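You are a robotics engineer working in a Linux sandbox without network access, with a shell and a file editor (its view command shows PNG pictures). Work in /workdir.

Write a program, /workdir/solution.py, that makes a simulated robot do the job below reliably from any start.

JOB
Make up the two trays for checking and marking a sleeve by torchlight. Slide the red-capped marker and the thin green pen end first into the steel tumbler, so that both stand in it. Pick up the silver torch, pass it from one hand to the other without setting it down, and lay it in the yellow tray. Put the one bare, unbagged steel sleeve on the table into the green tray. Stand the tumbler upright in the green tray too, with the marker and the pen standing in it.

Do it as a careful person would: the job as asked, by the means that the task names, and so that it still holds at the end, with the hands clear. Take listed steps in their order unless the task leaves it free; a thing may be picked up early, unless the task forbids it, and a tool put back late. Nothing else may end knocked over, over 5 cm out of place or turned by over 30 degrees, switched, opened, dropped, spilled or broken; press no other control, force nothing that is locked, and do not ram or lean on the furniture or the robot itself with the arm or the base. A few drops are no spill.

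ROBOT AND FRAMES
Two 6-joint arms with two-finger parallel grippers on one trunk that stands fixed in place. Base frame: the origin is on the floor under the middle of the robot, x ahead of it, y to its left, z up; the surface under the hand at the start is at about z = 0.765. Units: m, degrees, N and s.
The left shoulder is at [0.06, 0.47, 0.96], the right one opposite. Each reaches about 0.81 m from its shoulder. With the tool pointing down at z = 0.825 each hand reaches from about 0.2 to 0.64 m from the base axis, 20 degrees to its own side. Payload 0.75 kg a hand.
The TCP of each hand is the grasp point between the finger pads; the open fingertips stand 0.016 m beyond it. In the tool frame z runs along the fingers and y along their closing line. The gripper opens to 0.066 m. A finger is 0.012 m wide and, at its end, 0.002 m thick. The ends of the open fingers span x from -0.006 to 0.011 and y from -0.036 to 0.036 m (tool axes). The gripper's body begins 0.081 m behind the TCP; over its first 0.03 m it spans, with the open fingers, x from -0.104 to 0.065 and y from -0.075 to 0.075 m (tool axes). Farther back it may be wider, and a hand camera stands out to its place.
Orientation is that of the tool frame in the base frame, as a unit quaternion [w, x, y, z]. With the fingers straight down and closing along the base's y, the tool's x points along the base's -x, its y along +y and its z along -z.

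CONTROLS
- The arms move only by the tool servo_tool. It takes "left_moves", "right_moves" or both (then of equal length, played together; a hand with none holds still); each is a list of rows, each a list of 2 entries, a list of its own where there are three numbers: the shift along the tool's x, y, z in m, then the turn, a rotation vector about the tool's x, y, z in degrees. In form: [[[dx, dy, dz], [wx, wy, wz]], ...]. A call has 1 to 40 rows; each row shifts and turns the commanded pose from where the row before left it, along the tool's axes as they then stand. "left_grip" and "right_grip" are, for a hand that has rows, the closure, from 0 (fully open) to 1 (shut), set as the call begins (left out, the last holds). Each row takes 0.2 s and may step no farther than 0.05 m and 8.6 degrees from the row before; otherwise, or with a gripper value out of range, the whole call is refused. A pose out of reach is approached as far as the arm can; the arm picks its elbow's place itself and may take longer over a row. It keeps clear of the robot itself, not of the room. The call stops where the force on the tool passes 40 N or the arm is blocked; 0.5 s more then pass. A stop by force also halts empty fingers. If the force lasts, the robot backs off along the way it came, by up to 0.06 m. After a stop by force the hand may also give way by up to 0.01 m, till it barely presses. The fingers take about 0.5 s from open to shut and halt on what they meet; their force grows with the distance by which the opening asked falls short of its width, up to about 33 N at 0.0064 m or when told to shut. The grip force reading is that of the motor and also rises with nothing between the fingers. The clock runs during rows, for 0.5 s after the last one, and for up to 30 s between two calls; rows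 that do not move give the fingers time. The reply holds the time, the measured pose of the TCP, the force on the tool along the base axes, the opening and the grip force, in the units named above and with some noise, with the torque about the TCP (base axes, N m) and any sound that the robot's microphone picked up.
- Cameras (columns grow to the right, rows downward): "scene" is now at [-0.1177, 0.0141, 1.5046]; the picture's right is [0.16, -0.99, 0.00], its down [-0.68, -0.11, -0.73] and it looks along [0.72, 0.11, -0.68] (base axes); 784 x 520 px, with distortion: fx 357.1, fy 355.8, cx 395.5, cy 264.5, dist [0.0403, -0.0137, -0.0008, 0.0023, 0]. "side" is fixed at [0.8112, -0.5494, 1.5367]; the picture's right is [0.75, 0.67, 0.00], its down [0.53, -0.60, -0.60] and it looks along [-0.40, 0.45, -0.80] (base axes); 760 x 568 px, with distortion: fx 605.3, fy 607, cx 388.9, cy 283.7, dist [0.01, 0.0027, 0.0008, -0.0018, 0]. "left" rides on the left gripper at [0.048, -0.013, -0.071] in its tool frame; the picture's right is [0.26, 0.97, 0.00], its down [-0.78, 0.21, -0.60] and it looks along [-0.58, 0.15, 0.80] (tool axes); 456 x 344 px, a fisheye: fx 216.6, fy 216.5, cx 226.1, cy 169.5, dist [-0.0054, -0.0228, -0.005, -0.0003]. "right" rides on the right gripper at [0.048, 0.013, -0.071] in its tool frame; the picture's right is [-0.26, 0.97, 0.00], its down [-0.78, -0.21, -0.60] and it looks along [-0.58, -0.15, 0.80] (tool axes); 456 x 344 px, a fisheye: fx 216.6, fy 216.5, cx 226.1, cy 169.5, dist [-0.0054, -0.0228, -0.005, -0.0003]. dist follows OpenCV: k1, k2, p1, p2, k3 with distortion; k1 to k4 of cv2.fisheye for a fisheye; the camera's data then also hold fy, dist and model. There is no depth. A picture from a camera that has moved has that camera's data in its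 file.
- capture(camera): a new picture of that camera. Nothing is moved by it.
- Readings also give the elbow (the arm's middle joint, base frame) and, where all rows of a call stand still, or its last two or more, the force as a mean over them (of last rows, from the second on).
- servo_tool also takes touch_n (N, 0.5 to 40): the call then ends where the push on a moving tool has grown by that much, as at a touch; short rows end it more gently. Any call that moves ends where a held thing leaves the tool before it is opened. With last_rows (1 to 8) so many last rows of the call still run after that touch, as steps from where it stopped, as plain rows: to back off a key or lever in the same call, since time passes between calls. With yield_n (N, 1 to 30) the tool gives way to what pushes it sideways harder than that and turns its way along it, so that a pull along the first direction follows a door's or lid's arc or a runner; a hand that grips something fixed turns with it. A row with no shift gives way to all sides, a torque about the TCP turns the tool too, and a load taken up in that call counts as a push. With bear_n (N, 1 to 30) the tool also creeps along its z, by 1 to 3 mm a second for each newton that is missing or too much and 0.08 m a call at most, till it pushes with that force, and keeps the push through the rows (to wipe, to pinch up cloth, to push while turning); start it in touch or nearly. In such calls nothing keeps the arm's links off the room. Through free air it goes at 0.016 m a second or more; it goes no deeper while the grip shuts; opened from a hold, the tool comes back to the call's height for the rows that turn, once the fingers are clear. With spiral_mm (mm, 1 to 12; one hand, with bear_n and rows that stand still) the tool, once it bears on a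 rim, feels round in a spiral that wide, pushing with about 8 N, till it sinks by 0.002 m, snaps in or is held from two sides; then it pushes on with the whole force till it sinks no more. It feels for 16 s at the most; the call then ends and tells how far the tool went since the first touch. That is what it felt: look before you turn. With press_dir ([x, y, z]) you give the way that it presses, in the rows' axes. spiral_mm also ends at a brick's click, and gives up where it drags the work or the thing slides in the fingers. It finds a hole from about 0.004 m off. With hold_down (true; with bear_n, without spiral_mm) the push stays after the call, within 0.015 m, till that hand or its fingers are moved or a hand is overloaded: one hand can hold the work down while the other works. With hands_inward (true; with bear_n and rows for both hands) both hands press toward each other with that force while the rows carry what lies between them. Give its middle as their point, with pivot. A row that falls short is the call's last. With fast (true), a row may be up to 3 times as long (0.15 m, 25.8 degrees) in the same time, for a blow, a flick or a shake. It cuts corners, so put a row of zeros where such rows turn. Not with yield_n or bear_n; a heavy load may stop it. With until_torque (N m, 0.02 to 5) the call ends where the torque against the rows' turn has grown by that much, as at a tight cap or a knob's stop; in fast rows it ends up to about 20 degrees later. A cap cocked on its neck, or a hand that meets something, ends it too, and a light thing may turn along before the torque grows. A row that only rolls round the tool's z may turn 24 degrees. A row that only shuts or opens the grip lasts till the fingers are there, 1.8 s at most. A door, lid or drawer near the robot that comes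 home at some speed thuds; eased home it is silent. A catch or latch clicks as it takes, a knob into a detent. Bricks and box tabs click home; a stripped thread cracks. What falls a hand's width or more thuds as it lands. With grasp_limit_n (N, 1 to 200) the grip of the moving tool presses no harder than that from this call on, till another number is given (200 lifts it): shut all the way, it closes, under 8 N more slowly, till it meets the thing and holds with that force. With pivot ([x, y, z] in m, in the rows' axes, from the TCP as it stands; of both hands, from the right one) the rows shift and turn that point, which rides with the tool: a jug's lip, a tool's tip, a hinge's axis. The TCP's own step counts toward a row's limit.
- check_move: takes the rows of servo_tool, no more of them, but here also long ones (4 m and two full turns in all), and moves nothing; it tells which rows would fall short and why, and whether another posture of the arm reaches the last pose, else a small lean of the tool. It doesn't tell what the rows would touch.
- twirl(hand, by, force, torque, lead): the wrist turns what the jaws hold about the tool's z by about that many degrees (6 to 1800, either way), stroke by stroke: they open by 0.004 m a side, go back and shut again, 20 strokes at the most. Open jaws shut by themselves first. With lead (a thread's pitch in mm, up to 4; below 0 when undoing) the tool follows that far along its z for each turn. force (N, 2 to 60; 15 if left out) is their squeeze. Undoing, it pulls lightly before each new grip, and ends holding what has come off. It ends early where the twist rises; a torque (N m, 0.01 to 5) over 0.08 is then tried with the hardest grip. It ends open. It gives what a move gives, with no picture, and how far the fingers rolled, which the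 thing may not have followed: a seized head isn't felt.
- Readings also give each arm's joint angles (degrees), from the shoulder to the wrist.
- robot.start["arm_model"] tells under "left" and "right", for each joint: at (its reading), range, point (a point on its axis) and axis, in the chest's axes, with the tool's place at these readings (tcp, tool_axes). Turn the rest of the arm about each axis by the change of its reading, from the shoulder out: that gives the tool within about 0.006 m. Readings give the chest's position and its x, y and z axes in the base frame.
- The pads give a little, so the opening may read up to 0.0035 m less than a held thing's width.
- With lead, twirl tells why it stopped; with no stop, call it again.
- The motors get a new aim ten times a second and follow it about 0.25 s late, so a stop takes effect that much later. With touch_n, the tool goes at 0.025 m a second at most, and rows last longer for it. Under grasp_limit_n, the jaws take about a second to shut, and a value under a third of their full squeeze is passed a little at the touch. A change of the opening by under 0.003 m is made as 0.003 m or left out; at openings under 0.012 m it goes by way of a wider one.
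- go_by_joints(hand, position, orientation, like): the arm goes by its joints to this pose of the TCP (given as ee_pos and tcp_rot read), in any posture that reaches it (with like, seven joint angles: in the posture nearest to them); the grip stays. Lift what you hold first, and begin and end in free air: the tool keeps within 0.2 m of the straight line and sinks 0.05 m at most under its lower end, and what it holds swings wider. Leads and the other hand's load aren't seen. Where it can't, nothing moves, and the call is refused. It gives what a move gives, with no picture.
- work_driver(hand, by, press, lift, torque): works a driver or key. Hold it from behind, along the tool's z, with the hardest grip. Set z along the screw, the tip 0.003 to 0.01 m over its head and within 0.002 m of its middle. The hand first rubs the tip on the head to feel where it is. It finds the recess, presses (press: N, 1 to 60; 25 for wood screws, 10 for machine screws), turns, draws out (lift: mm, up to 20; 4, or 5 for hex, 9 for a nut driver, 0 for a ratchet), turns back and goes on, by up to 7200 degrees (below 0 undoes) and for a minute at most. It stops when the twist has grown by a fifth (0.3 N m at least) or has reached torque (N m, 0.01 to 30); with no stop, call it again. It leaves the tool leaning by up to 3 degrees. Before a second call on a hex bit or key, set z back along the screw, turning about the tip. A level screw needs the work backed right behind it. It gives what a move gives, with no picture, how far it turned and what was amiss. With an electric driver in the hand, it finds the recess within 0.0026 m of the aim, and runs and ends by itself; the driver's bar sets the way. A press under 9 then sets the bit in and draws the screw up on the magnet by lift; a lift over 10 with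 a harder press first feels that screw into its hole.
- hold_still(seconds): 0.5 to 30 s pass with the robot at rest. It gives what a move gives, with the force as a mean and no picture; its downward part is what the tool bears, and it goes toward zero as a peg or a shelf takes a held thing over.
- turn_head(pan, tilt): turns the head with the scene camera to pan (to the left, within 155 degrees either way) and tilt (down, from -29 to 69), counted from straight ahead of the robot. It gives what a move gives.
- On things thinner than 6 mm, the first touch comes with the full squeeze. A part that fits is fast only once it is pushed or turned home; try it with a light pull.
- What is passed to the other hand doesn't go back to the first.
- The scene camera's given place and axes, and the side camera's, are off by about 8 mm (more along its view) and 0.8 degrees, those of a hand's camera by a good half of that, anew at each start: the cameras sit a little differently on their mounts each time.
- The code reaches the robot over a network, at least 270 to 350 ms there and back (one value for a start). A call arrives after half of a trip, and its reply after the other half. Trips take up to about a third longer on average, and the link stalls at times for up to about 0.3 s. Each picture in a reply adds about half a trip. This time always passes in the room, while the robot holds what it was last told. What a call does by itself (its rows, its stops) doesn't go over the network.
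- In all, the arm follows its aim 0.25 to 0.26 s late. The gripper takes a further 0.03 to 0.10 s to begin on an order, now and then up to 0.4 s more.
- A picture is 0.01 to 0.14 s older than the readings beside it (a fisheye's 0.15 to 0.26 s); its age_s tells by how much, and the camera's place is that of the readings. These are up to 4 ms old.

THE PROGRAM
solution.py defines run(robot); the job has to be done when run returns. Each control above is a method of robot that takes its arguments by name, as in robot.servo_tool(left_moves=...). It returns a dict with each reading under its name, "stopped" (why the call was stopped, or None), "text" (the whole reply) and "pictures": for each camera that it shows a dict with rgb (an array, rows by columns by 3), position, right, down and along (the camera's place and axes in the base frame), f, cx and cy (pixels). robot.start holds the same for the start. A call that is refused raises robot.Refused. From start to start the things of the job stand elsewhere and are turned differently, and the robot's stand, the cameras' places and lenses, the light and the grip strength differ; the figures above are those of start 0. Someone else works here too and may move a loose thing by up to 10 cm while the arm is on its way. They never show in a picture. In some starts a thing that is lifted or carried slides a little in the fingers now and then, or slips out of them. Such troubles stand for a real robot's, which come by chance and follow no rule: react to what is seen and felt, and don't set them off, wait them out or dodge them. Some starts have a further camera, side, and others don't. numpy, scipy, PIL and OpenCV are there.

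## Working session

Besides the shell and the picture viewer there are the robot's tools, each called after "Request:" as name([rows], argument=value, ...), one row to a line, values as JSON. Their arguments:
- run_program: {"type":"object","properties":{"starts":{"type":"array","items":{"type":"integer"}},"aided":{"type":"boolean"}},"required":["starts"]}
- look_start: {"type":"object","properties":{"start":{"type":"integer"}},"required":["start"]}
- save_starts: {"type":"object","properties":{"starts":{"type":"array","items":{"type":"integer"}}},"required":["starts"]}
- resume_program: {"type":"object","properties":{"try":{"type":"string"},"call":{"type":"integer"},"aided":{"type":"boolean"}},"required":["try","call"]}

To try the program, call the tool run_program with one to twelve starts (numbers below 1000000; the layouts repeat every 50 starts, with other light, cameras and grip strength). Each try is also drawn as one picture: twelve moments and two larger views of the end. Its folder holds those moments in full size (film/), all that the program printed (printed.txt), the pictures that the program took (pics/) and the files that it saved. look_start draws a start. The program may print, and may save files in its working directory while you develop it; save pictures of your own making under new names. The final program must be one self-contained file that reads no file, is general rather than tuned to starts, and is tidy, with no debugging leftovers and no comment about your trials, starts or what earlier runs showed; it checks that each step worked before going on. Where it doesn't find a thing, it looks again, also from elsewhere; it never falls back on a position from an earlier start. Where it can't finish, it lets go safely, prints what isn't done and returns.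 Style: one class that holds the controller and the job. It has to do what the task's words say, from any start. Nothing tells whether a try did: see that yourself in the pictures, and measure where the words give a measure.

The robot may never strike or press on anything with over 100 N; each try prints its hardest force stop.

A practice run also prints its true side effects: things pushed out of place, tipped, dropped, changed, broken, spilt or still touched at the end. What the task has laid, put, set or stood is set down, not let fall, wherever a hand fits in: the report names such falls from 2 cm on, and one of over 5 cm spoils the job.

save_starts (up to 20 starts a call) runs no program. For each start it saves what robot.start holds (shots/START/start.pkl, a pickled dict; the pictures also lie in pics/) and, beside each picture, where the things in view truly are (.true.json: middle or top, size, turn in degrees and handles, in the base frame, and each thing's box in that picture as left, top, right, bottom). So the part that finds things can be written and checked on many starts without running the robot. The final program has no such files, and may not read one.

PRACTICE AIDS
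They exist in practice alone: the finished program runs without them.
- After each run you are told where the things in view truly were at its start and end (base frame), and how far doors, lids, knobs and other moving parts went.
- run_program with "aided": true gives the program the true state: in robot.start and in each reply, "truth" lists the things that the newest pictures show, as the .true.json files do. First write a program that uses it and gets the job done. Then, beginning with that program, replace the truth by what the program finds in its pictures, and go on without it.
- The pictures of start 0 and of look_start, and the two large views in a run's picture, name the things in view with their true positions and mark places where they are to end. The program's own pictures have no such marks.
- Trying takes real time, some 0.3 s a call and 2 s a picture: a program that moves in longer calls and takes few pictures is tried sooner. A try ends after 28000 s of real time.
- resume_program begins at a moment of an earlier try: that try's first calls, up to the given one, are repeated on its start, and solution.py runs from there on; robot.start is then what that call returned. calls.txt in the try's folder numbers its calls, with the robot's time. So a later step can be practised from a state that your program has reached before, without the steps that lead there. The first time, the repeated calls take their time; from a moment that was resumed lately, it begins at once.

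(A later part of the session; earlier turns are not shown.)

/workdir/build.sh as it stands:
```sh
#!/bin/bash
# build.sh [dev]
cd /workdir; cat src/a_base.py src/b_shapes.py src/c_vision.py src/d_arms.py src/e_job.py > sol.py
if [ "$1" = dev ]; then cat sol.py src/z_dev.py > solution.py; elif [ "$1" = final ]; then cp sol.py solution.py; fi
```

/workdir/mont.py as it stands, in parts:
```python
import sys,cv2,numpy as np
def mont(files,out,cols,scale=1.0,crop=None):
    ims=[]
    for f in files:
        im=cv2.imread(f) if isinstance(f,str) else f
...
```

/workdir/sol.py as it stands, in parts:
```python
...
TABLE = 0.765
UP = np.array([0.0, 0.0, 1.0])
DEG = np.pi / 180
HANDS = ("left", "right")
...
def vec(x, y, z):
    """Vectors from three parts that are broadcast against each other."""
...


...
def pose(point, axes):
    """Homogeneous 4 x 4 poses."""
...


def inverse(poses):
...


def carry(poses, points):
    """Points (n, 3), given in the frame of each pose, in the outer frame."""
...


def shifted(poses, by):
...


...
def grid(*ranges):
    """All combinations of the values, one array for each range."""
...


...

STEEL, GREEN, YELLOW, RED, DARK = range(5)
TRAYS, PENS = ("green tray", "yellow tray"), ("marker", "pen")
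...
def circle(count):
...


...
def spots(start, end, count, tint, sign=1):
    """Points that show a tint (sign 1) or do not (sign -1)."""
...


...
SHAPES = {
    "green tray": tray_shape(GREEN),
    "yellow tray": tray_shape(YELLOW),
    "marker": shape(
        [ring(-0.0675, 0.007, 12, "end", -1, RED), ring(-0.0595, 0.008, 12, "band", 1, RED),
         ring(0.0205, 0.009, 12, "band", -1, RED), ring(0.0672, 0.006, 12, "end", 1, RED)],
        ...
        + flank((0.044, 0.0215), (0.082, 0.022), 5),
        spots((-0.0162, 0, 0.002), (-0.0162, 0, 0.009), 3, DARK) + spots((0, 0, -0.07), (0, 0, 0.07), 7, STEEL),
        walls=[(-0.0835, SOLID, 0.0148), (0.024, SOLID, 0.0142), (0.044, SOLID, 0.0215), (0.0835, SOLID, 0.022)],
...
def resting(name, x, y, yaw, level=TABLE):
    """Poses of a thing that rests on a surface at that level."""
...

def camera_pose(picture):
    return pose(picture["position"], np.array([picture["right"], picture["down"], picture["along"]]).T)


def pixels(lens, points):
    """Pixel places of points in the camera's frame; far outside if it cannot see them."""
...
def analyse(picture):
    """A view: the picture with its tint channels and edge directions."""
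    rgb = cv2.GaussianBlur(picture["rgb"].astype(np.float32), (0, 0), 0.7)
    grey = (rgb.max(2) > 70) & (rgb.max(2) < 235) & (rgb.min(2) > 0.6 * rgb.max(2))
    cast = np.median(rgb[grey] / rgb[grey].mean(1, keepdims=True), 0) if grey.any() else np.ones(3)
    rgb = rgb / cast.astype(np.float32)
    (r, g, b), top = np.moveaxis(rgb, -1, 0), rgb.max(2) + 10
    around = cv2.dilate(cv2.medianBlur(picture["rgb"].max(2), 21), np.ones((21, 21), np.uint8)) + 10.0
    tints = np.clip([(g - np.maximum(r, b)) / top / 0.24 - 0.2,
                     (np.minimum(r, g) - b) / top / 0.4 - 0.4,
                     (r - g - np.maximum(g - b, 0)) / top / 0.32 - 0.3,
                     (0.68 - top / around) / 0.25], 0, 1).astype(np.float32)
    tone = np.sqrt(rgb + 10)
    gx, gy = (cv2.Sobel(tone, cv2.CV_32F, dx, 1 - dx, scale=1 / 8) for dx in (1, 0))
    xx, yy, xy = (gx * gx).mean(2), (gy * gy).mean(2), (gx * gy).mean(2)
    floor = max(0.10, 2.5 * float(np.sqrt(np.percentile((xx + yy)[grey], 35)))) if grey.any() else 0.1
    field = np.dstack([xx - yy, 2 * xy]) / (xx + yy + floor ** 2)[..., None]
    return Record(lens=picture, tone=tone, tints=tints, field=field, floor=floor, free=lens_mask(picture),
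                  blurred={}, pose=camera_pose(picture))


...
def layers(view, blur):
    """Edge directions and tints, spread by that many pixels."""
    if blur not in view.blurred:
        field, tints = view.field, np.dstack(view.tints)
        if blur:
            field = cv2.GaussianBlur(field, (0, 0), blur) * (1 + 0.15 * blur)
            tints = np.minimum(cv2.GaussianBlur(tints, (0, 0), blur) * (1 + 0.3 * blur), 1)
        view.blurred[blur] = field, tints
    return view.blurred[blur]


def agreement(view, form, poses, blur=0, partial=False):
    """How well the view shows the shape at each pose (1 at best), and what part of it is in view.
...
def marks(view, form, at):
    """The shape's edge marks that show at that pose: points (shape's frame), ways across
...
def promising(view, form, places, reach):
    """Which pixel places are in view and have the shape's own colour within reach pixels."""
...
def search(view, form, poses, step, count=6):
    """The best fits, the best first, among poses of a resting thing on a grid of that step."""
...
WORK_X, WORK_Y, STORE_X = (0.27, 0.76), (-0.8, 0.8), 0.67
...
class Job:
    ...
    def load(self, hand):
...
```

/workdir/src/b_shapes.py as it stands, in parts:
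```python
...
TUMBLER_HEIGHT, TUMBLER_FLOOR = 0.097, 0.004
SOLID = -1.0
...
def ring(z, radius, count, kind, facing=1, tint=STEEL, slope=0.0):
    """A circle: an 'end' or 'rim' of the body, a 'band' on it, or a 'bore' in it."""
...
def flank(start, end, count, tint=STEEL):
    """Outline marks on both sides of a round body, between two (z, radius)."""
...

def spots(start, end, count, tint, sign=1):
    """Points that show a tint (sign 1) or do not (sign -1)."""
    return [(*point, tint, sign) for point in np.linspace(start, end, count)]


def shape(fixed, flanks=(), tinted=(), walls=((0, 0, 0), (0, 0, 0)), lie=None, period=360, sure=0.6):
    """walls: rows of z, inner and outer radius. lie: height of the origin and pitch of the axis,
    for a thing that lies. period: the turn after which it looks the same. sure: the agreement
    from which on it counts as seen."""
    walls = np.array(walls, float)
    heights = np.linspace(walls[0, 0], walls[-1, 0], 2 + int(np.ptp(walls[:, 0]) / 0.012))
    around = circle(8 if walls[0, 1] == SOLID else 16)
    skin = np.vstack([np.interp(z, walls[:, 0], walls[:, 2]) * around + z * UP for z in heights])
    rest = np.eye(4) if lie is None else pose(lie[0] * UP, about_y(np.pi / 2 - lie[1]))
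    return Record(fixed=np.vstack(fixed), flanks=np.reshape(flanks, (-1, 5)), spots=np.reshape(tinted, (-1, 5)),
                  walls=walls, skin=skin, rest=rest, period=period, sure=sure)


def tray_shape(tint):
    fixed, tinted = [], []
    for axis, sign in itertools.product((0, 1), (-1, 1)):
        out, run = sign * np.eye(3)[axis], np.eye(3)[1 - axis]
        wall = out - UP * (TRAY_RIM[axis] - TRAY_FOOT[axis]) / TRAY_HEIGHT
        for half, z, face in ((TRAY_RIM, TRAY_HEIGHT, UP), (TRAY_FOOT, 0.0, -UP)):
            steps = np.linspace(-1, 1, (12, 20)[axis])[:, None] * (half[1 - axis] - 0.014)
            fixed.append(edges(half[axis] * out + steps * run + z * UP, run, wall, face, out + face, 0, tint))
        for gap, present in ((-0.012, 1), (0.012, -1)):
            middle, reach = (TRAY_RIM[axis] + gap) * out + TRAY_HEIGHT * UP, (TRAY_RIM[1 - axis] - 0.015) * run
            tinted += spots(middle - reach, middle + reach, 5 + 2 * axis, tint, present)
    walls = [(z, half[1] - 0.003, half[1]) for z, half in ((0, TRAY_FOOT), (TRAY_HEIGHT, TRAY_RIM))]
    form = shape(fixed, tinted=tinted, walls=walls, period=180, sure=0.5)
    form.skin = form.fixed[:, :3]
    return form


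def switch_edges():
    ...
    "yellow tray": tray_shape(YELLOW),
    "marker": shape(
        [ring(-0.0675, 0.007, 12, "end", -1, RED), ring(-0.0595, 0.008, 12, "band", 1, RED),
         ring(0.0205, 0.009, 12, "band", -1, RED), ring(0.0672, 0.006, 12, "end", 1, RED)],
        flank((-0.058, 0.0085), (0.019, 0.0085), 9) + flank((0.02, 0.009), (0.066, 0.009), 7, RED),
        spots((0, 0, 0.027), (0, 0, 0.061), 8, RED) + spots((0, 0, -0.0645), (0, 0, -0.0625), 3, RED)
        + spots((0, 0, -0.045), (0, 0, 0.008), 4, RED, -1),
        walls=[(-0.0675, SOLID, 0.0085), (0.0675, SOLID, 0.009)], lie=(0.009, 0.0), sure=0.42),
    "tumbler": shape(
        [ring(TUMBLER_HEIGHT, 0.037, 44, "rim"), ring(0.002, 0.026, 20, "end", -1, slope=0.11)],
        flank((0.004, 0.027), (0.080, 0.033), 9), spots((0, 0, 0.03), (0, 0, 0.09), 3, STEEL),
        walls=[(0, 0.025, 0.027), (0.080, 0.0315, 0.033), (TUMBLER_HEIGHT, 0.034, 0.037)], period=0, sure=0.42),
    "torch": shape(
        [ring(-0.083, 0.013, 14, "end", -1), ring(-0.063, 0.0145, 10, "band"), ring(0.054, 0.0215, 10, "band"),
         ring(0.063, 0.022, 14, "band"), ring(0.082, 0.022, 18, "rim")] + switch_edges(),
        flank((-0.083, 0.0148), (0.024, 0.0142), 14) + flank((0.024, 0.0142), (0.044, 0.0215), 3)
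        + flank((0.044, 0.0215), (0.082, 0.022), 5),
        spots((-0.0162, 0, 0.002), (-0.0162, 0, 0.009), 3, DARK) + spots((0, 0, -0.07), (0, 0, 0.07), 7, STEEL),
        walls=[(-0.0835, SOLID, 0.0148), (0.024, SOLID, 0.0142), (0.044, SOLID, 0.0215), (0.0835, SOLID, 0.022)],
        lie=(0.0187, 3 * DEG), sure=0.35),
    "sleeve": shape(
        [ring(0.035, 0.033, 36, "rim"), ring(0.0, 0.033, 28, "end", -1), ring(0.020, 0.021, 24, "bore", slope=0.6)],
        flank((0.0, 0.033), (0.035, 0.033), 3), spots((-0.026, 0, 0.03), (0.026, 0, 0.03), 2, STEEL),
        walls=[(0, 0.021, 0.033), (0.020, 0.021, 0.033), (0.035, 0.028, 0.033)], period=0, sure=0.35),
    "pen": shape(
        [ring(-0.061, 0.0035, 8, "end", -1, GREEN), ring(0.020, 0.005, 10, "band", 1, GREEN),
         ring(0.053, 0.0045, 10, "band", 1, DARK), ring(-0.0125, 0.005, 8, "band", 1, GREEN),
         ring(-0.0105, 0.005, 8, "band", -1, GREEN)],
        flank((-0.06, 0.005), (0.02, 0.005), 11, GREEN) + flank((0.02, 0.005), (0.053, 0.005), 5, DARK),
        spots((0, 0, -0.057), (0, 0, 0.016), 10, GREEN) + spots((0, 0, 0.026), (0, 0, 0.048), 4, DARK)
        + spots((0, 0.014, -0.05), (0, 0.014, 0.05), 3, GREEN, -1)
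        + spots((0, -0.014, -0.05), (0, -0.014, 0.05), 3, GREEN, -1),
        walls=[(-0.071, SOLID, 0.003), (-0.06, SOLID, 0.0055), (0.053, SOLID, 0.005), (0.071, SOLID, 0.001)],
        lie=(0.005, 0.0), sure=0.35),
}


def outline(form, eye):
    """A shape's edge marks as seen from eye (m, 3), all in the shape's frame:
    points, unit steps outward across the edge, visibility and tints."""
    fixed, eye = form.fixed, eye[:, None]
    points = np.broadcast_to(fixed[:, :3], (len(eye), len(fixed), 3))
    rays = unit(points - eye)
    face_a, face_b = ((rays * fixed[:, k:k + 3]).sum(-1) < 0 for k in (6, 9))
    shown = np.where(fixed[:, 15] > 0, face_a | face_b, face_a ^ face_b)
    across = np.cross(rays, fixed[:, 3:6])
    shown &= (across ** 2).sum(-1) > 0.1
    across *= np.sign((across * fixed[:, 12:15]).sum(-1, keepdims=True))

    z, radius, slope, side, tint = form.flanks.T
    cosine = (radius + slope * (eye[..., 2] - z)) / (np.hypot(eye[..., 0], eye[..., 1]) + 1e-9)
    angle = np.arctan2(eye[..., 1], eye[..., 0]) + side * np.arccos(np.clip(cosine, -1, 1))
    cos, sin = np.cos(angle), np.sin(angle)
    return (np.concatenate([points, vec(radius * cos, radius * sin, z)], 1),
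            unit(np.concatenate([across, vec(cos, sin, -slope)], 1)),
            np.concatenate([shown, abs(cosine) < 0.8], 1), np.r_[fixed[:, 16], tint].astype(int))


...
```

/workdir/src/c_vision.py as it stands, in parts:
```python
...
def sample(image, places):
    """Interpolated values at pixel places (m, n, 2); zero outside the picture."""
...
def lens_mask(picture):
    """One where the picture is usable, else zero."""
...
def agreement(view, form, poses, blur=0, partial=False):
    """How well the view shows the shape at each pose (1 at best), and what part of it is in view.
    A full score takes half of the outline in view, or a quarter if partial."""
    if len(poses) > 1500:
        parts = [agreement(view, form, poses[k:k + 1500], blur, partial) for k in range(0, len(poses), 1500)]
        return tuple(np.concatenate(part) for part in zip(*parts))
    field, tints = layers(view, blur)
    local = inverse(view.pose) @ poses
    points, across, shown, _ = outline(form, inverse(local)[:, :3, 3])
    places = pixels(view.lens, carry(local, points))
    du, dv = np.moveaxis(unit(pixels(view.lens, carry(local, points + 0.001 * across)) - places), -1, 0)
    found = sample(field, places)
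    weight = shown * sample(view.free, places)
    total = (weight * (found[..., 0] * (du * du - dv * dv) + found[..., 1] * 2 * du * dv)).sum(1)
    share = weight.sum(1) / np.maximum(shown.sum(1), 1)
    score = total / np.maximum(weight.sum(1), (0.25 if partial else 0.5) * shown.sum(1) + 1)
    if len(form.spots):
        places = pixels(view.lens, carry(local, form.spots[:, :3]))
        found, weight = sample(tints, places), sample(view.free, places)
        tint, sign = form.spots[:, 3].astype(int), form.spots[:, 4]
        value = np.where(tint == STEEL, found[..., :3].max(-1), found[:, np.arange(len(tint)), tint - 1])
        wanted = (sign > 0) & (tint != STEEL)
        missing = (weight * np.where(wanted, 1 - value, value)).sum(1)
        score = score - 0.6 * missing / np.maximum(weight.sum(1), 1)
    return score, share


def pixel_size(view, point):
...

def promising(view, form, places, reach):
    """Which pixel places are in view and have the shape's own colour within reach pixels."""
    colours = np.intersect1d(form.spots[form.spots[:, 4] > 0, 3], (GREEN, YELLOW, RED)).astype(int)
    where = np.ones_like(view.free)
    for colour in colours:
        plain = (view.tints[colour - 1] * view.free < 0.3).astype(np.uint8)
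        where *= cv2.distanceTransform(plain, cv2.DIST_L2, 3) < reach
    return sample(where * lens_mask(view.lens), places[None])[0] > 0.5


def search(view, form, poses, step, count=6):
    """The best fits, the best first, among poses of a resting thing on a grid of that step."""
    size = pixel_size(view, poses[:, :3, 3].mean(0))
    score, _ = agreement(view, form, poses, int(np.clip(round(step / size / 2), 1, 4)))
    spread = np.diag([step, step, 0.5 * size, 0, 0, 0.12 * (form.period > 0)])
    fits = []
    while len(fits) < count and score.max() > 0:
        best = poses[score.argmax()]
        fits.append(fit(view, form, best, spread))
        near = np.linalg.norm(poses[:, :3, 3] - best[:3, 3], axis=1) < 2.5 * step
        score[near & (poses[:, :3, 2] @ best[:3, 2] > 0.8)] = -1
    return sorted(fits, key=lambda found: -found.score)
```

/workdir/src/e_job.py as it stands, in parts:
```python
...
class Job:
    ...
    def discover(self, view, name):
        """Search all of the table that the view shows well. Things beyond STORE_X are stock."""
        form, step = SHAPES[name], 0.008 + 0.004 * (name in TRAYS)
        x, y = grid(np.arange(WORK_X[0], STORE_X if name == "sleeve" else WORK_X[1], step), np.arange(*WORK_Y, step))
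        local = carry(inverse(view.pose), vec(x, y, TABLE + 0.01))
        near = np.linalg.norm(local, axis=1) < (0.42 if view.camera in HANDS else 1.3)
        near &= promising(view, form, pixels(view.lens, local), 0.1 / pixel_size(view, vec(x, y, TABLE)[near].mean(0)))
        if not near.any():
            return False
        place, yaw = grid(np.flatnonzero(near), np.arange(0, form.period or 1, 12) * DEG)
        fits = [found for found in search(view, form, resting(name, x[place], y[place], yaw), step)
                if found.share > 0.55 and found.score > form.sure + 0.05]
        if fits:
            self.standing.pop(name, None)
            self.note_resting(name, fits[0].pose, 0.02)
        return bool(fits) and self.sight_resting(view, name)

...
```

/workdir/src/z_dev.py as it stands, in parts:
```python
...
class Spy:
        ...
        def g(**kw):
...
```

```bash
cd /workdir; cat > ev0.py <<'E'
import sys,time,json,pickle,glob
from sol import *
from mont import mont
np.set_printoptions(precision=2,suppress=True,linewidth=170)
NAMES={'marker pen':'marker','pen':'pen','torch':'torch','bare steel sleeve':'sleeve','steel tumbler':'tumbler','green bore-ok tray':'green tray','yellow sample tray':'yellow tray'}
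def truth_of(L):
    return {NAMES[t['name']]:resting(NAMES[t['name']],*t['centre'][:2],t['yaw']*DEG) for t in L if t['name'] in NAMES and 'centre' in t}
def start_truth(s):
    T={}
    for c in('scene','left','right','side'): T.update(truth_of(json.load(open(f'shots/{s%50}/pics/000_{c}.true.json'))['things']))
    return T
def loadpic(f):
    p=json.load(open(f[:-3]+'json')); p={k:np.array(v) if isinstance(v,list) else v for k,v in p.items()}; p['rgb']=cv2.imread(f)[...,::-1].copy(); return p
def draw(view,things,sc=2,im=None,col=(255,0,255)):
    if im is None:
        im=cv2.resize(view.lens['rgb'][...,::-1],None,fx=sc,fy=sc,interpolation=cv2.INTER_CUBIC)
    for n,at in things.items():
        P=marks(view,SHAPES[n],at)[0]
        for u in pixels(view.lens,carry(inverse(view.pose)@at,P)): cv2.circle(im,tuple((((u+.5)*sc-.5)*8).round().astype(int).tolist()),8,col,-1,cv2.LINE_AA,3)
    return im
def crop(view,im,at,sc,size):
    u=pixels(view.lens,carry(inverse(view.pose),at[None,:3,3]))[0]*sc
    return cv2.getRectSubPix(im,size,(float(u[0]),float(u[1])))
def heads():
    return [(int(f.split('start')[1].split('/')[0]),f) for f in sorted(glob.glob('runs/00[78]_*/pics/006_scene.png'))]
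E
cat > ev2.py <<'E'
from ev0 import *
ims=[]
for s,f in heads():
    v=analyse(loadpic(f)); T=start_truth(s); out=[]
    for n in('torch','sleeve'):
        x,y=grid(np.arange(-.024,.025,.003),np.arange(-.024,.025,.003)); g=search(v,SHAPES[n],shifted(T[n],vec(x,y,0)),.003,3)[0]
        out.append((round(float(g.score),2),[round(float(agreement(v,SHAPES[n],g.pose[None],b)[0][0]),2) for b in(1,2)]))
        if len(ims)<24: ims.append(crop(v,draw(v,{n:g.pose},5),g.pose,5,(440 if n=='torch' else 300,330)))
    print(s,round(v.floor,2),out)
mont(ims[0:16:2],'v/a.png',4); mont(ims[1::2],'v/b.png',6)
cv2.imwrite('v/a.png',np.vstack([cv2.imread('v/a.png'),cv2.imread('v/b.png')[:,:1760]]))
E
python3 ev2.py
```

```text
0 0.1 [(0.48, [0.43, 0.3]), (0.65, [0.58, 0.44])]
51 0.1 [(0.38, [0.32, 0.23]), (0.57, [0.52, 0.42])]
53 0.11 [(0.43, [0.38, 0.3]), (0.63, [0.57, 0.48])]
56 0.1 [(0.36, [0.37, 0.39]), (0.63, [0.57, 0.46])]
58 0.11 [(0.49, [0.43, 0.33]), (0.53, [0.45, 0.39])]
```

View /workdir/v/a.png

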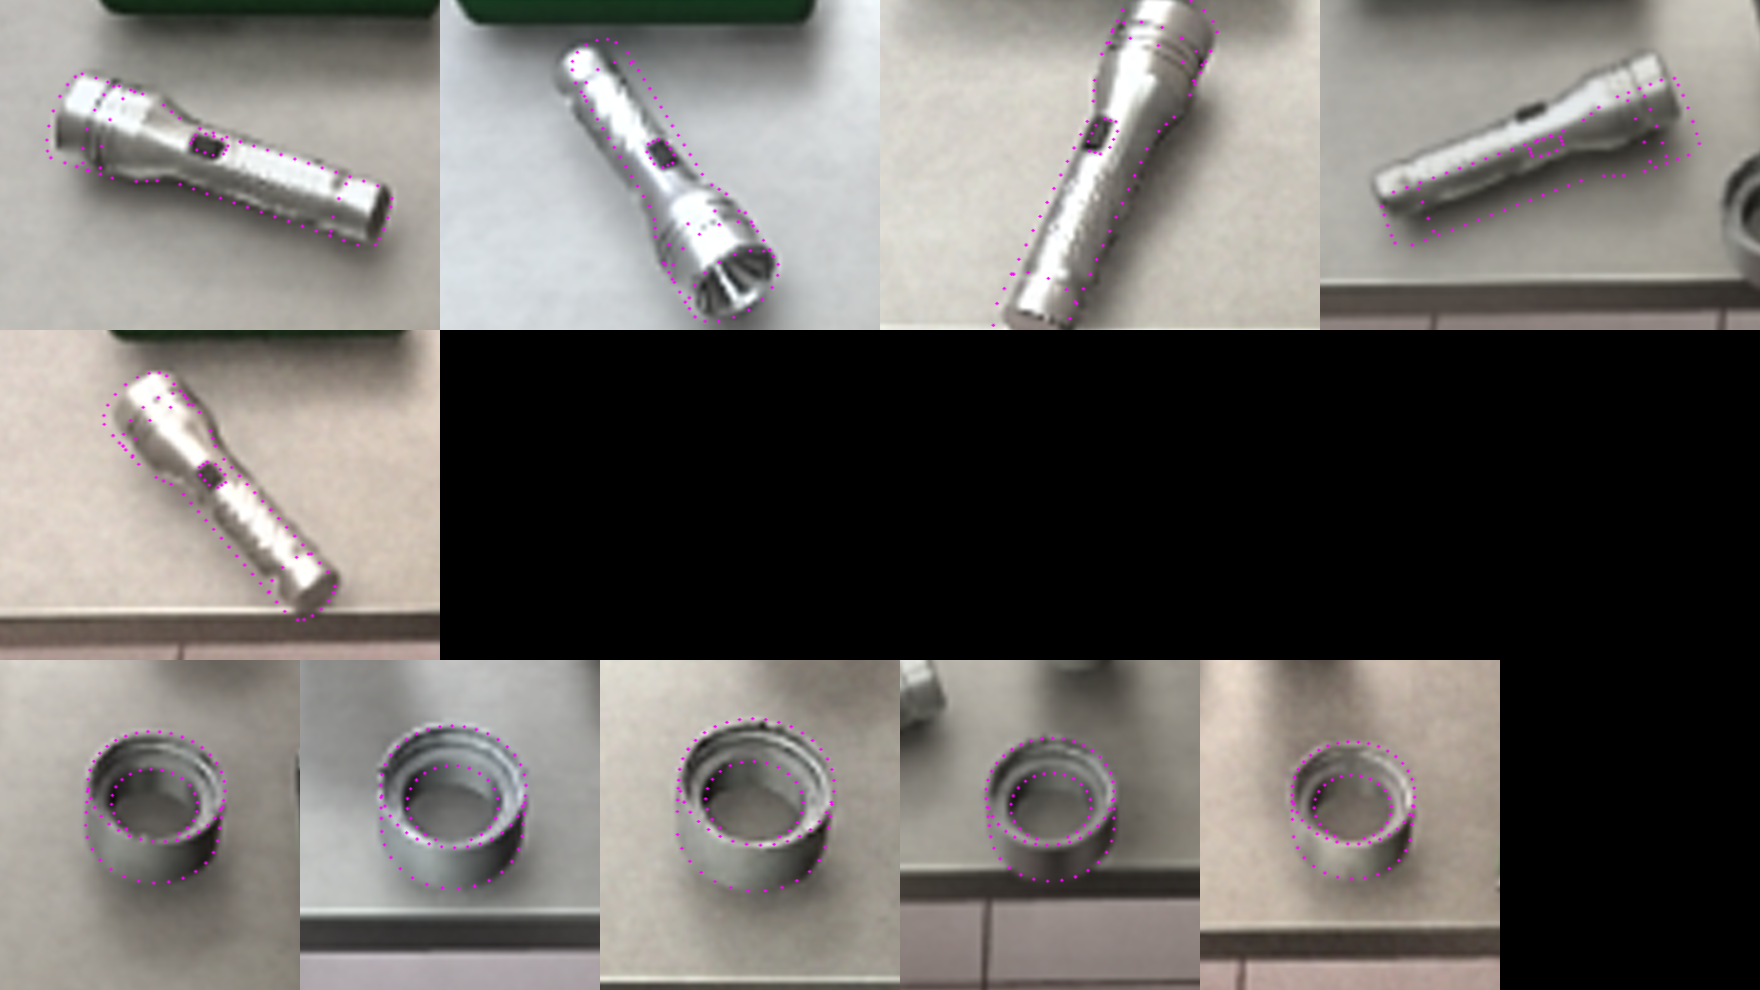

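```bash
cd /workdir; python3 - <<'E'
s=open('ev0.py').read()
s=s.replace("glob.glob('runs/00[78]_*/pics/006_scene.png'))]","glob.glob('runs/00[78]_*/pics/*_scene.png')) if '/000_' not in f]")
open('ev0.py','w').write(s)
s=open('src/c_vision.py').read()
a=s.index('    (r, g, b), top ='); b=s.index('    return Record(lens=picture')
s=s[:a]+'''    (r, g, b), top, tone = np.moveaxis(rgb, -1, 0), rgb.max(2) + 10, np.sqrt(rgb + 10)
    window = 51 if picture["model"] == "fisheye" else 25
    around = cv2.medianBlur(np.minimum(top, 255).astype(np.uint8), window)
    lightest = cv2.dilate(around, np.ones((window, window), np.uint8))
    detail = tone - SHADE * cv2.GaussianBlur(tone, (0, 0), 2.5)
    gx, gy = (cv2.Sobel(detail, cv2.CV_32F, dx, 1 - dx, scale=1 / 8) for dx in (1, 0))
    xx, yy, xy = (gx * gx).mean(2), (gy * gy).mean(2), (gx * gy).mean(2)
    floor = max(FLOOR, 2.5 * float(np.sqrt(np.percentile((xx + yy)[grey], 35)))) if grey.any() else FLOOR
    field = np.dstack([xx - yy, 2 * xy]) / (xx + yy + floor ** 2)[..., None]
    tints = np.clip([(g - np.maximum(r, b)) / top / 0.24 - 0.2,
                     (np.minimum(r, g) - b) / top / 0.4 - 0.4,
                     (r - g - np.maximum(g - b, 0)) / top / 0.32 - 0.3,
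                     (0.72 - top / lightest) / 0.25,
                     (rgb.min(2) + 10 - np.minimum(around, 225)) / 30 - 0.2,
                     (xx + yy) / (xx + yy + 4 * floor ** 2)], 0, 1).astype(np.float32)
'''+s[b:]
s=s.replace("def camera_pose","SHADE, FLOOR = 0.8, 0.12\n\n\ndef camera_pose")
s=s.replace('''            tints = np.minimum(cv2.GaussianBlur(tints, (0, 0), blur) * (1 + 0.3 * blur), 1)''','''            tints = cv2.GaussianBlur(tints, (0, 0), blur)
            tints[..., :BUSY - 1] = np.minimum(tints[..., :BUSY - 1] * (1 + 0.3 * blur), 1)''')
open('src/c_vision.py','w').write(s)
s=open('src/b_shapes.py').read()
s=s.replace("STEEL, GREEN, YELLOW, RED, DARK = range(5)","STEEL, GREEN, YELLOW, RED, DARK, BRIGHT, BUSY = range(7)")
s=s.replace('''DARK) + spots((0, 0, -0.07), (0, 0, 0.07), 7, STEEL),''','''DARK) + spots((0, 0, -0.07), (0, 0, 0.07), 3, STEEL)
        + spots((-0.009, 0, -0.07), (-0.009, 0, -0.015), 5, BRIGHT) + spots((-0.011, 0, 0.03), (-0.014, 0, 0.072), 4, BRIGHT)
        + spots((0, 0.03, -0.1), (0, 0.038, 0.1), 5, BUSY, -1) + spots((0, -0.03, -0.1), (0, -0.038, 0.1), 5, BUSY, -1)
        + spots((0, -0.014, -0.1), (0, 0.014, -0.1), 3, BUSY, -1) + spots((0, -0.02, 0.105), (0, 0.02, 0.105), 3, BUSY, -1),''')
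open('src/b_shapes.py','w').write(s)
E
./build.sh; cat > ev2.py <<'E'
from ev0 import *
import sol
def job_discover(v,n):
    form,step=SHAPES[n],0.008+0.004*(n in TRAYS)
    x,y=grid(np.arange(WORK_X[0],WORK_X[1],step),np.arange(*WORK_Y,step)); local=carry(inverse(v.pose),vec(x,y,TABLE+.01))
    near=promising(v,form,pixels(v.lens,local),40)
    place,yaw=grid(np.flatnonzero(near),np.arange(0,form.period or 1,12)*DEG)
    return search(v,form,resting(n,x[place],y[place],yaw),step,12)
names=sys.argv[1].split(',')
for a in sys.argv[2:]: exec(a,sol.__dict__)
ims=[]
for s,f in heads():
    v=analyse(loadpic(f)); T=start_truth(s); out=[]
    for n in names:
        t0=time.time(); F=job_discover(v,n); d=[np.linalg.norm((g.pose-T[n])[:3,3]) for g in F]
        good=[g for g,e in zip(F,d) if e<.025 and g.pose[:3,2]@T[n][:3,2]>.95 or n in TRAYS and e<.03]; bad=[g for g in F if not any(g is h for h in good) and g.share>.55]
        out.append(f"{n} true {good[0].score if good else 0:.2f} false "+' '.join(f"{b.score:.2f}@{b.pose[0,3]-T[n][0,3]:.2f},{b.pose[1,3]-T[n][1,3]:.2f}" for b in bad[:2])+f' t{time.time()-t0:.0f}')
        ims.append(crop(v,draw(v,{n:F[0].pose},4),F[0].pose,4,(340,260)))
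    print(s,round(v.floor,2),' | '.join(out))
mont(ims,'v/a.png',5)
E
python3 ev2.py torch,sleeve
```

```text
0 0.12 torch true 0.43 false 0.20@-0.01,0.00 0.19@-0.01,0.00 t14 | sleeve true 0.62 false 0.58@0.28,0.22 0.50@0.28,-0.30 t2
39 0.12 torch true 0.24 false 0.13@-0.03,-0.47 0.13@-0.03,-0.49 t14 | sleeve true 0.57 false 0.60@0.28,0.26 0.55@0.30,-0.12 t2
51 0.12 torch true 0.34 false 0.18@-0.01,-0.02 0.17@0.01,-0.35 t14 | sleeve true 0.57 false 0.56@0.36,0.27 0.48@0.34,-0.42 t2
52 0.12 torch true 0.30 false 0.18@-0.01,-0.01 0.13@0.16,-0.08 t15 | sleeve true 0.63 false 0.56@0.30,0.26 0.50@0.28,-0.42 t2
53 0.12 torch true 0.34 false 0.13@0.02,-0.39 0.12@0.01,-0.00 t14 | sleeve true 0.60 false 0.56@0.33,0.22 0.51@0.30,-0.45 t2
54 0.12 torch true 0.25 false 0.16@0.00,-0.00 0.15@0.01,-0.00 t14 | sleeve true 0.44 false 0.52@0.36,0.25 0.48@0.34,-0.35 t2
55 0.12 torch true 0.29 false 0.19@-0.00,-0.01 0.18@-0.00,-0.01 t14 | sleeve true 0.57 false 0.47@0.22,-0.35 0.46@0.22,0.26 t2
56 0.12 torch true 0.28 false 0.15@0.04,-0.41 0.14@0.05,-0.39 t14 | sleeve true 0.57 false 0.48@0.41,0.25 0.46@0.39,-0.44 t2
57 0.12 torch true 0.27 false 0.20@-0.02,0.01 0.18@-0.02,0.02 t13 | sleeve true 0.00 false 0.62@-0.02,0.01 0.57@0.29,0.09 t2
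58 0.12 torch true 0.30 false 0.18@-0.01,0.01 0.13@0.02,-0.43 t14 | sleeve true 0.53 false 0.53@0.33,0.24 0.47@0.33,-0.21 t2
59 0.12 torch true 0.34 false 0.19@0.01,-0.01 0.17@0.15,-0.09 t14 | sleeve true 0.49 false 0.45@0.34,-0.44 0.43@0.34,0.24 t2
60 0.12 torch true 0.23 false 0.15@0.00,0.00 0.11@0.07,-0.34 t14 | sleeve true 0.65 false 0.57@0.26,-0.12 0.54@0.27,0.32 t2
61 0.12 torch true 0.36 false 0.19@-0.00,0.01 0.19@-0.00,0.01 t15 | sleeve true 0.62 false 0.56@0.33,0.23 0.49@0.32,-0.29 t2
62 0.12 torch true 0.39 false 0.20@0.00,0.00 0.19@0.00,-0.00 t15 | sleeve true 0.60 false 0.51@0.37,-0.10 0.50@0.36,0.27 t2
```

```bash
cd /workdir; python3 - <<'E'
s=open('src/b_shapes.py').read()
s=s.replace('''def spots(start, end, count, tint, sign=1):
    """Points that show a tint (sign 1) or do not (sign -1)."""
    return [(*point, tint, sign) for point in np.linspace(start, end, count)]
''','''def spots(points, tint, weight):
    """Points that show a tint (weight above zero) or do not (below), sharing the weight."""
    return [(*point, tint, weight / len(points)) for point in points]


def axial(start, end, count, x=0.0, ys=(0.0,)):
    """Points in rows along a thing's axis."""
    return vec(*grid([x], ys, np.linspace(start, end, count)))
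''')
s=s.replace('''def shape(fixed, flanks=(), tinted=(), walls=((0, 0, 0), (0, 0, 0)), lie=None, period=360, sure=0.6):
    """walls: rows of z, inner and outer radius. lie: height of the origin and pitch of the axis,
    for a thing that lies. period: the turn after which it looks the same. sure: the agreement
    from which on it counts as seen."""''','''def shape(fixed, flanks=(), tinted=(), walls=((0, 0, 0), (0, 0, 0)), lie=None, period=360, cue=None, sure=0.6):
    """walls: rows of z, inner and outer radius. lie: height of the origin and pitch of the axis,
    for a thing that lies. period: the turn after which it looks the same. cue: a tint that shows
    within so far of its origin. sure: the agreement from which on it counts as seen."""''')
s=s.replace("period=period, sure=sure)","period=period, cue=cue, sure=sure)")
s=s.replace("for gap, present in ((-0.012, 1), (0.012, -1)):","for gap, weight in ((-0.012, 0.08), (0.012, -0.08)):")
s=s.replace("spots(middle - reach, middle + reach, 5 + 2 * axis, tint, present)","spots(np.linspace(middle - reach, middle + reach, 5 + 2 * axis), tint, weight)")
s=s.replace("period=180, sure=0.5)","period=180, cue=(tint, 0.03), sure=0.5)")
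a=s.index('    "marker": shape('); b=s.index('def outline')
s=s[:a]+'''    "marker": shape(
        [ring(-0.0675, 0.007, 12, "end", -1, RED), ring(-0.0595, 0.008, 12, "band", 1, RED),
         ring(0.0205, 0.009, 12, "band", -1, RED), ring(0.0672, 0.006, 12, "end", 1, RED)],
        flank((-0.058, 0.0085), (0.019, 0.0085), 9) + flank((0.02, 0.009), (0.066, 0.009), 7, RED),
        spots(axial(0.027, 0.061, 8), RED, 0.35) + spots(axial(-0.0645, -0.0625, 2), RED, 0.1)
        + spots(axial(-0.045, 0.008, 4), RED, -0.2),
        walls=[(-0.0675, SOLID, 0.0085), (0.0675, SOLID, 0.009)], lie=(0.009, 0.0), cue=(RED, 0.04), sure=0.42),
    "tumbler": shape(
        [ring(TUMBLER_HEIGHT, 0.037, 44, "rim"), ring(0.002, 0.026, 20, "end", -1, slope=0.11)],
        flank((0.004, 0.027), (0.080, 0.033), 9),
        spots(axial(0.03, 0.09, 3), STEEL, -0.2) + spots(0.02 * circle(6) + 0.04 * UP, BUSY, -0.3),
        walls=[(0, 0.025, 0.027), (0.080, 0.0315, 0.033), (TUMBLER_HEIGHT, 0.034, 0.037)],
        period=0, cue=(BUSY, 0.045), sure=0.4),
    "torch": shape(
        [ring(-0.083, 0.013, 14, "end", -1), ring(-0.063, 0.0145, 10, "band"), ring(0.054, 0.0215, 10, "band"),
         ring(0.063, 0.022, 14, "band"), ring(0.082, 0.022, 18, "rim")] + switch_edges(),
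        flank((-0.083, 0.0148), (0.024, 0.0142), 14) + flank((0.024, 0.0142), (0.044, 0.0215), 3)
        + flank((0.044, 0.0215), (0.082, 0.022), 5),
        spots(axial(0.002, 0.009, 3, -0.0162), DARK, 0.08) + spots(axial(-0.07, 0.07, 5), STEEL, -0.3)
        + spots(axial(-0.07, -0.015, 5, -0.009), BRIGHT, 0.06) + spots(axial(0.03, 0.072, 4, -0.013), BRIGHT, 0.06)
        + spots(axial(-0.1, 0.1, 5, ys=(-0.036, 0.036)), BUSY, -0.1)
        + spots(axial(-0.102, 0.107, 2, ys=(-0.016, 0, 0.016)), BUSY, -0.15),
        walls=[(-0.0835, SOLID, 0.0148), (0.024, SOLID, 0.0142), (0.044, SOLID, 0.0215), (0.0835, SOLID, 0.022)],
        lie=(0.0187, 3 * DEG), cue=(BUSY, 0.012), sure=0.2),
    "sleeve": shape(
        [ring(0.035, 0.033, 36, "rim"), ring(0.0, 0.033, 28, "end", -1), ring(0.020, 0.021, 24, "bore", slope=0.6)],
        flank((0.0, 0.033), (0.035, 0.033), 3),
        spots(0.027 * circle(6) + 0.03 * UP, STEEL, -0.3) + spots(0.008 * circle(6) + 0.022 * UP, BUSY, -0.3)
        + spots(0.008 * circle(6) + 0.022 * UP, BRIGHT, -0.3) + spots(0.052 * circle(12) + 0.017 * UP, BUSY, -0.2),
        walls=[(0, 0.021, 0.033), (0.020, 0.021, 0.033), (0.035, 0.028, 0.033)], period=0, cue=(BUSY, 0.03), sure=0.25),
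    "pen": shape(
        [ring(-0.061, 0.0035, 8, "end", -1, GREEN), ring(0.020, 0.005, 10, "band", 1, GREEN),
         ring(0.053, 0.0045, 10, "band", 1, DARK), ring(-0.0125, 0.005, 8, "band", 1, GREEN),
         ring(-0.0105, 0.005, 8, "band", -1, GREEN)],
        flank((-0.06, 0.005), (0.02, 0.005), 11, GREEN) + flank((0.02, 0.005), (0.053, 0.005), 5, DARK),
        spots(axial(-0.057, 0.016, 10), GREEN, 0.25) + spots(axial(0.026, 0.048, 4), DARK, 0.1)
        + spots(axial(-0.05, 0.05, 3, ys=(-0.014, 0.014)), GREEN, -0.3) + spots(axial(0.028, 0.07, 4), GREEN, -0.15),
        walls=[(-0.071, SOLID, 0.003), (-0.06, SOLID, 0.0055), (0.053, SOLID, 0.005), (0.071, SOLID, 0.001)],
        lie=(0.005, 0.0), cue=(GREEN, 0.015), sure=0.3),
}


'''+s[b:]
open('src/b_shapes.py','w').write(s)
s=open('src/c_vision.py').read()
a=s.index('        found, weight = sample(tints, places)'); b=s.index('    return score, share')
s=s[:a]+'''        found, tint, weight = sample(tints, places), form.spots[:, 3].astype(int), form.spots[:, 4]
        value = np.where(tint == STEEL, found[..., :3].max(-1), found[:, np.arange(len(tint)), tint - 1])
        missing, weight = np.where(weight > 0, 1 - value, value), abs(weight) * sample(view.free, places)
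        score = score - (weight * missing).sum(1) / np.maximum(weight.sum(1) / abs(form.spots[:, 4]).sum(), 0.3)
'''+s[b:]
a=s.index('def promising'); b=s.index('def search')
s=s[:a]+'''def promising(view, form, points):
    """Which of these points are in view and have the shape's cue near them."""
    tint, reach = form.cue
    plain = (view.tints[tint - 1] * view.free < 0.2).astype(np.uint8)
    local = carry(inverse(view.pose), points)
    places = pixels(view.lens, local)[None]
    aside = sample(cv2.distanceTransform(plain, cv2.DIST_L2, 3), places)[0]
    return (aside * np.linalg.norm(local, axis=1) / view.lens["f"] < reach) & (sample(lens_mask(view.lens), places)[0] > 0.5)


'''+s[b:]
open('src/c_vision.py','w').write(s)
s=open('src/e_job.py').read()
s=s.replace('''        local = carry(inverse(view.pose), vec(x, y, TABLE + 0.01))
        near = np.linalg.norm(local, axis=1) < (0.42 if view.camera in HANDS else 1.3)
        near &= promising(view, form, pixels(view.lens, local), 0.1 / pixel_size(view, vec(x, y, TABLE)[near].mean(0)))
''','''        points = vec(x, y, TABLE + 0.012)
        near = np.linalg.norm(points - view.pose[:3, 3], axis=1) < (0.42 if view.camera in HANDS else 1.3)
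        near &= promising(view, form, points)
''')
open('src/e_job.py','w').write(s)
s=open('ev2.py').read()
s=s.replace("promising(v,form,pixels(v.lens,local),40)","promising(v,form,vec(x,y,TABLE+.012))")
s=s.replace("    print(s,round","    if 0: print(s,round")
s=s.replace("        ims.append(crop","        ST.setdefault(n,[]).append((good[0].score if good else 0,max([b.score for b in bad if np.linalg.norm((b.pose-T[n])[:3,3])>.04] or [0]),max([b.score for b in bad if np.linalg.norm((b.pose-T[n])[:3,3])<=.04] or [0]),time.time()-t0))\n        ims.append(crop").replace("ims=[]","ims=[]; ST={}")
s+='''
for n,v in ST.items():
    v=np.array(v); print(n,'true',v[:,0],'\\n   far false',v[:,1],'\\n   near false',v[:,2],'t',v[:,3].mean().round(1))
'''
s=s.replace("T=start_truth(s); out=[]","T=start_truth(s); out=[]\n    if s==57: T['sleeve']=T['sleeve']+0; T['sleeve'][:2,3]+=(-.015,.008)")
open('ev2.py','w').write(s)
E
./build.sh; python3 ev2.py torch,sleeve,tumbler,pen,marker
```

```text
torch true [0.45 0.27 0.33 0.32 0.34 0.29 0.29 0.3  0.29 0.3  0.32 0.23 0.39 0.41] 
   far false [0.09 0.15 0.16 0.15 0.12 0.13 0.12 0.12 0.13 0.12 0.17 0.16 0.16 0.19] 
   near false [0.22 0.14 0.2  0.24 0.15 0.2  0.19 0.13 0.2  0.2  0.21 0.16 0.21 0.23] t 12.2
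sleeve true [0.5  0.42 0.44 0.46 0.52 0.36 0.38 0.44 0.51 0.47 0.37 0.55 0.51 0.5 ] 
   far false [0.3  0.32 0.26 0.34 0.24 0.28 0.25 0.29 0.37 0.33 0.24 0.23 0.25 0.28] 
   near false [0. 0. 0. 0. 0. 0. 0. 0. 0. 0. 0. 0. 0. 0.] t 2.3
tumbler true [0.   0.6  0.61 0.59 0.58 0.55 0.57 0.63 0.   0.57 0.62 0.59 0.58 0.53] 
   far false [0.23 0.27 0.3  0.32 0.33 0.29 0.29 0.3  0.23 0.26 0.29 0.3  0.32 0.33] 
   near false [0.6 0.  0.  0.  0.  0.  0.  0.  0.5 0.  0.  0.  0.  0. ] t 1.8
pen true [0.52 0.5  0.38 0.5  0.59 0.56 0.41 0.5  0.46 0.59 0.64 0.52 0.57 0.4 ] 
   far false [0.27 0.24 0.17 0.28 0.24 0.27 0.22 0.31 0.27 0.28 0.2  0.17 0.23 0.24] 
   near false [0.26 0.28 0.14 0.19 0.18 0.21 0.   0.21 0.14 0.26 0.19 0.   0.19 0.16] t 2.2
marker true [0.72 0.78 0.76 0.74 0.78 0.76 0.83 0.   0.   0.77 0.82 0.83 0.83 0.79] 
   far false [0.2  0.26 0.18 0.15 0.23 0.26 0.34 0.25 0.22 0.22 0.24 0.27 0.21 0.25] 
   near false [0.   0.07 0.   0.   0.   0.17 0.   0.75 0.72 0.   0.11 0.   0.   0.  ] t 1.9
```

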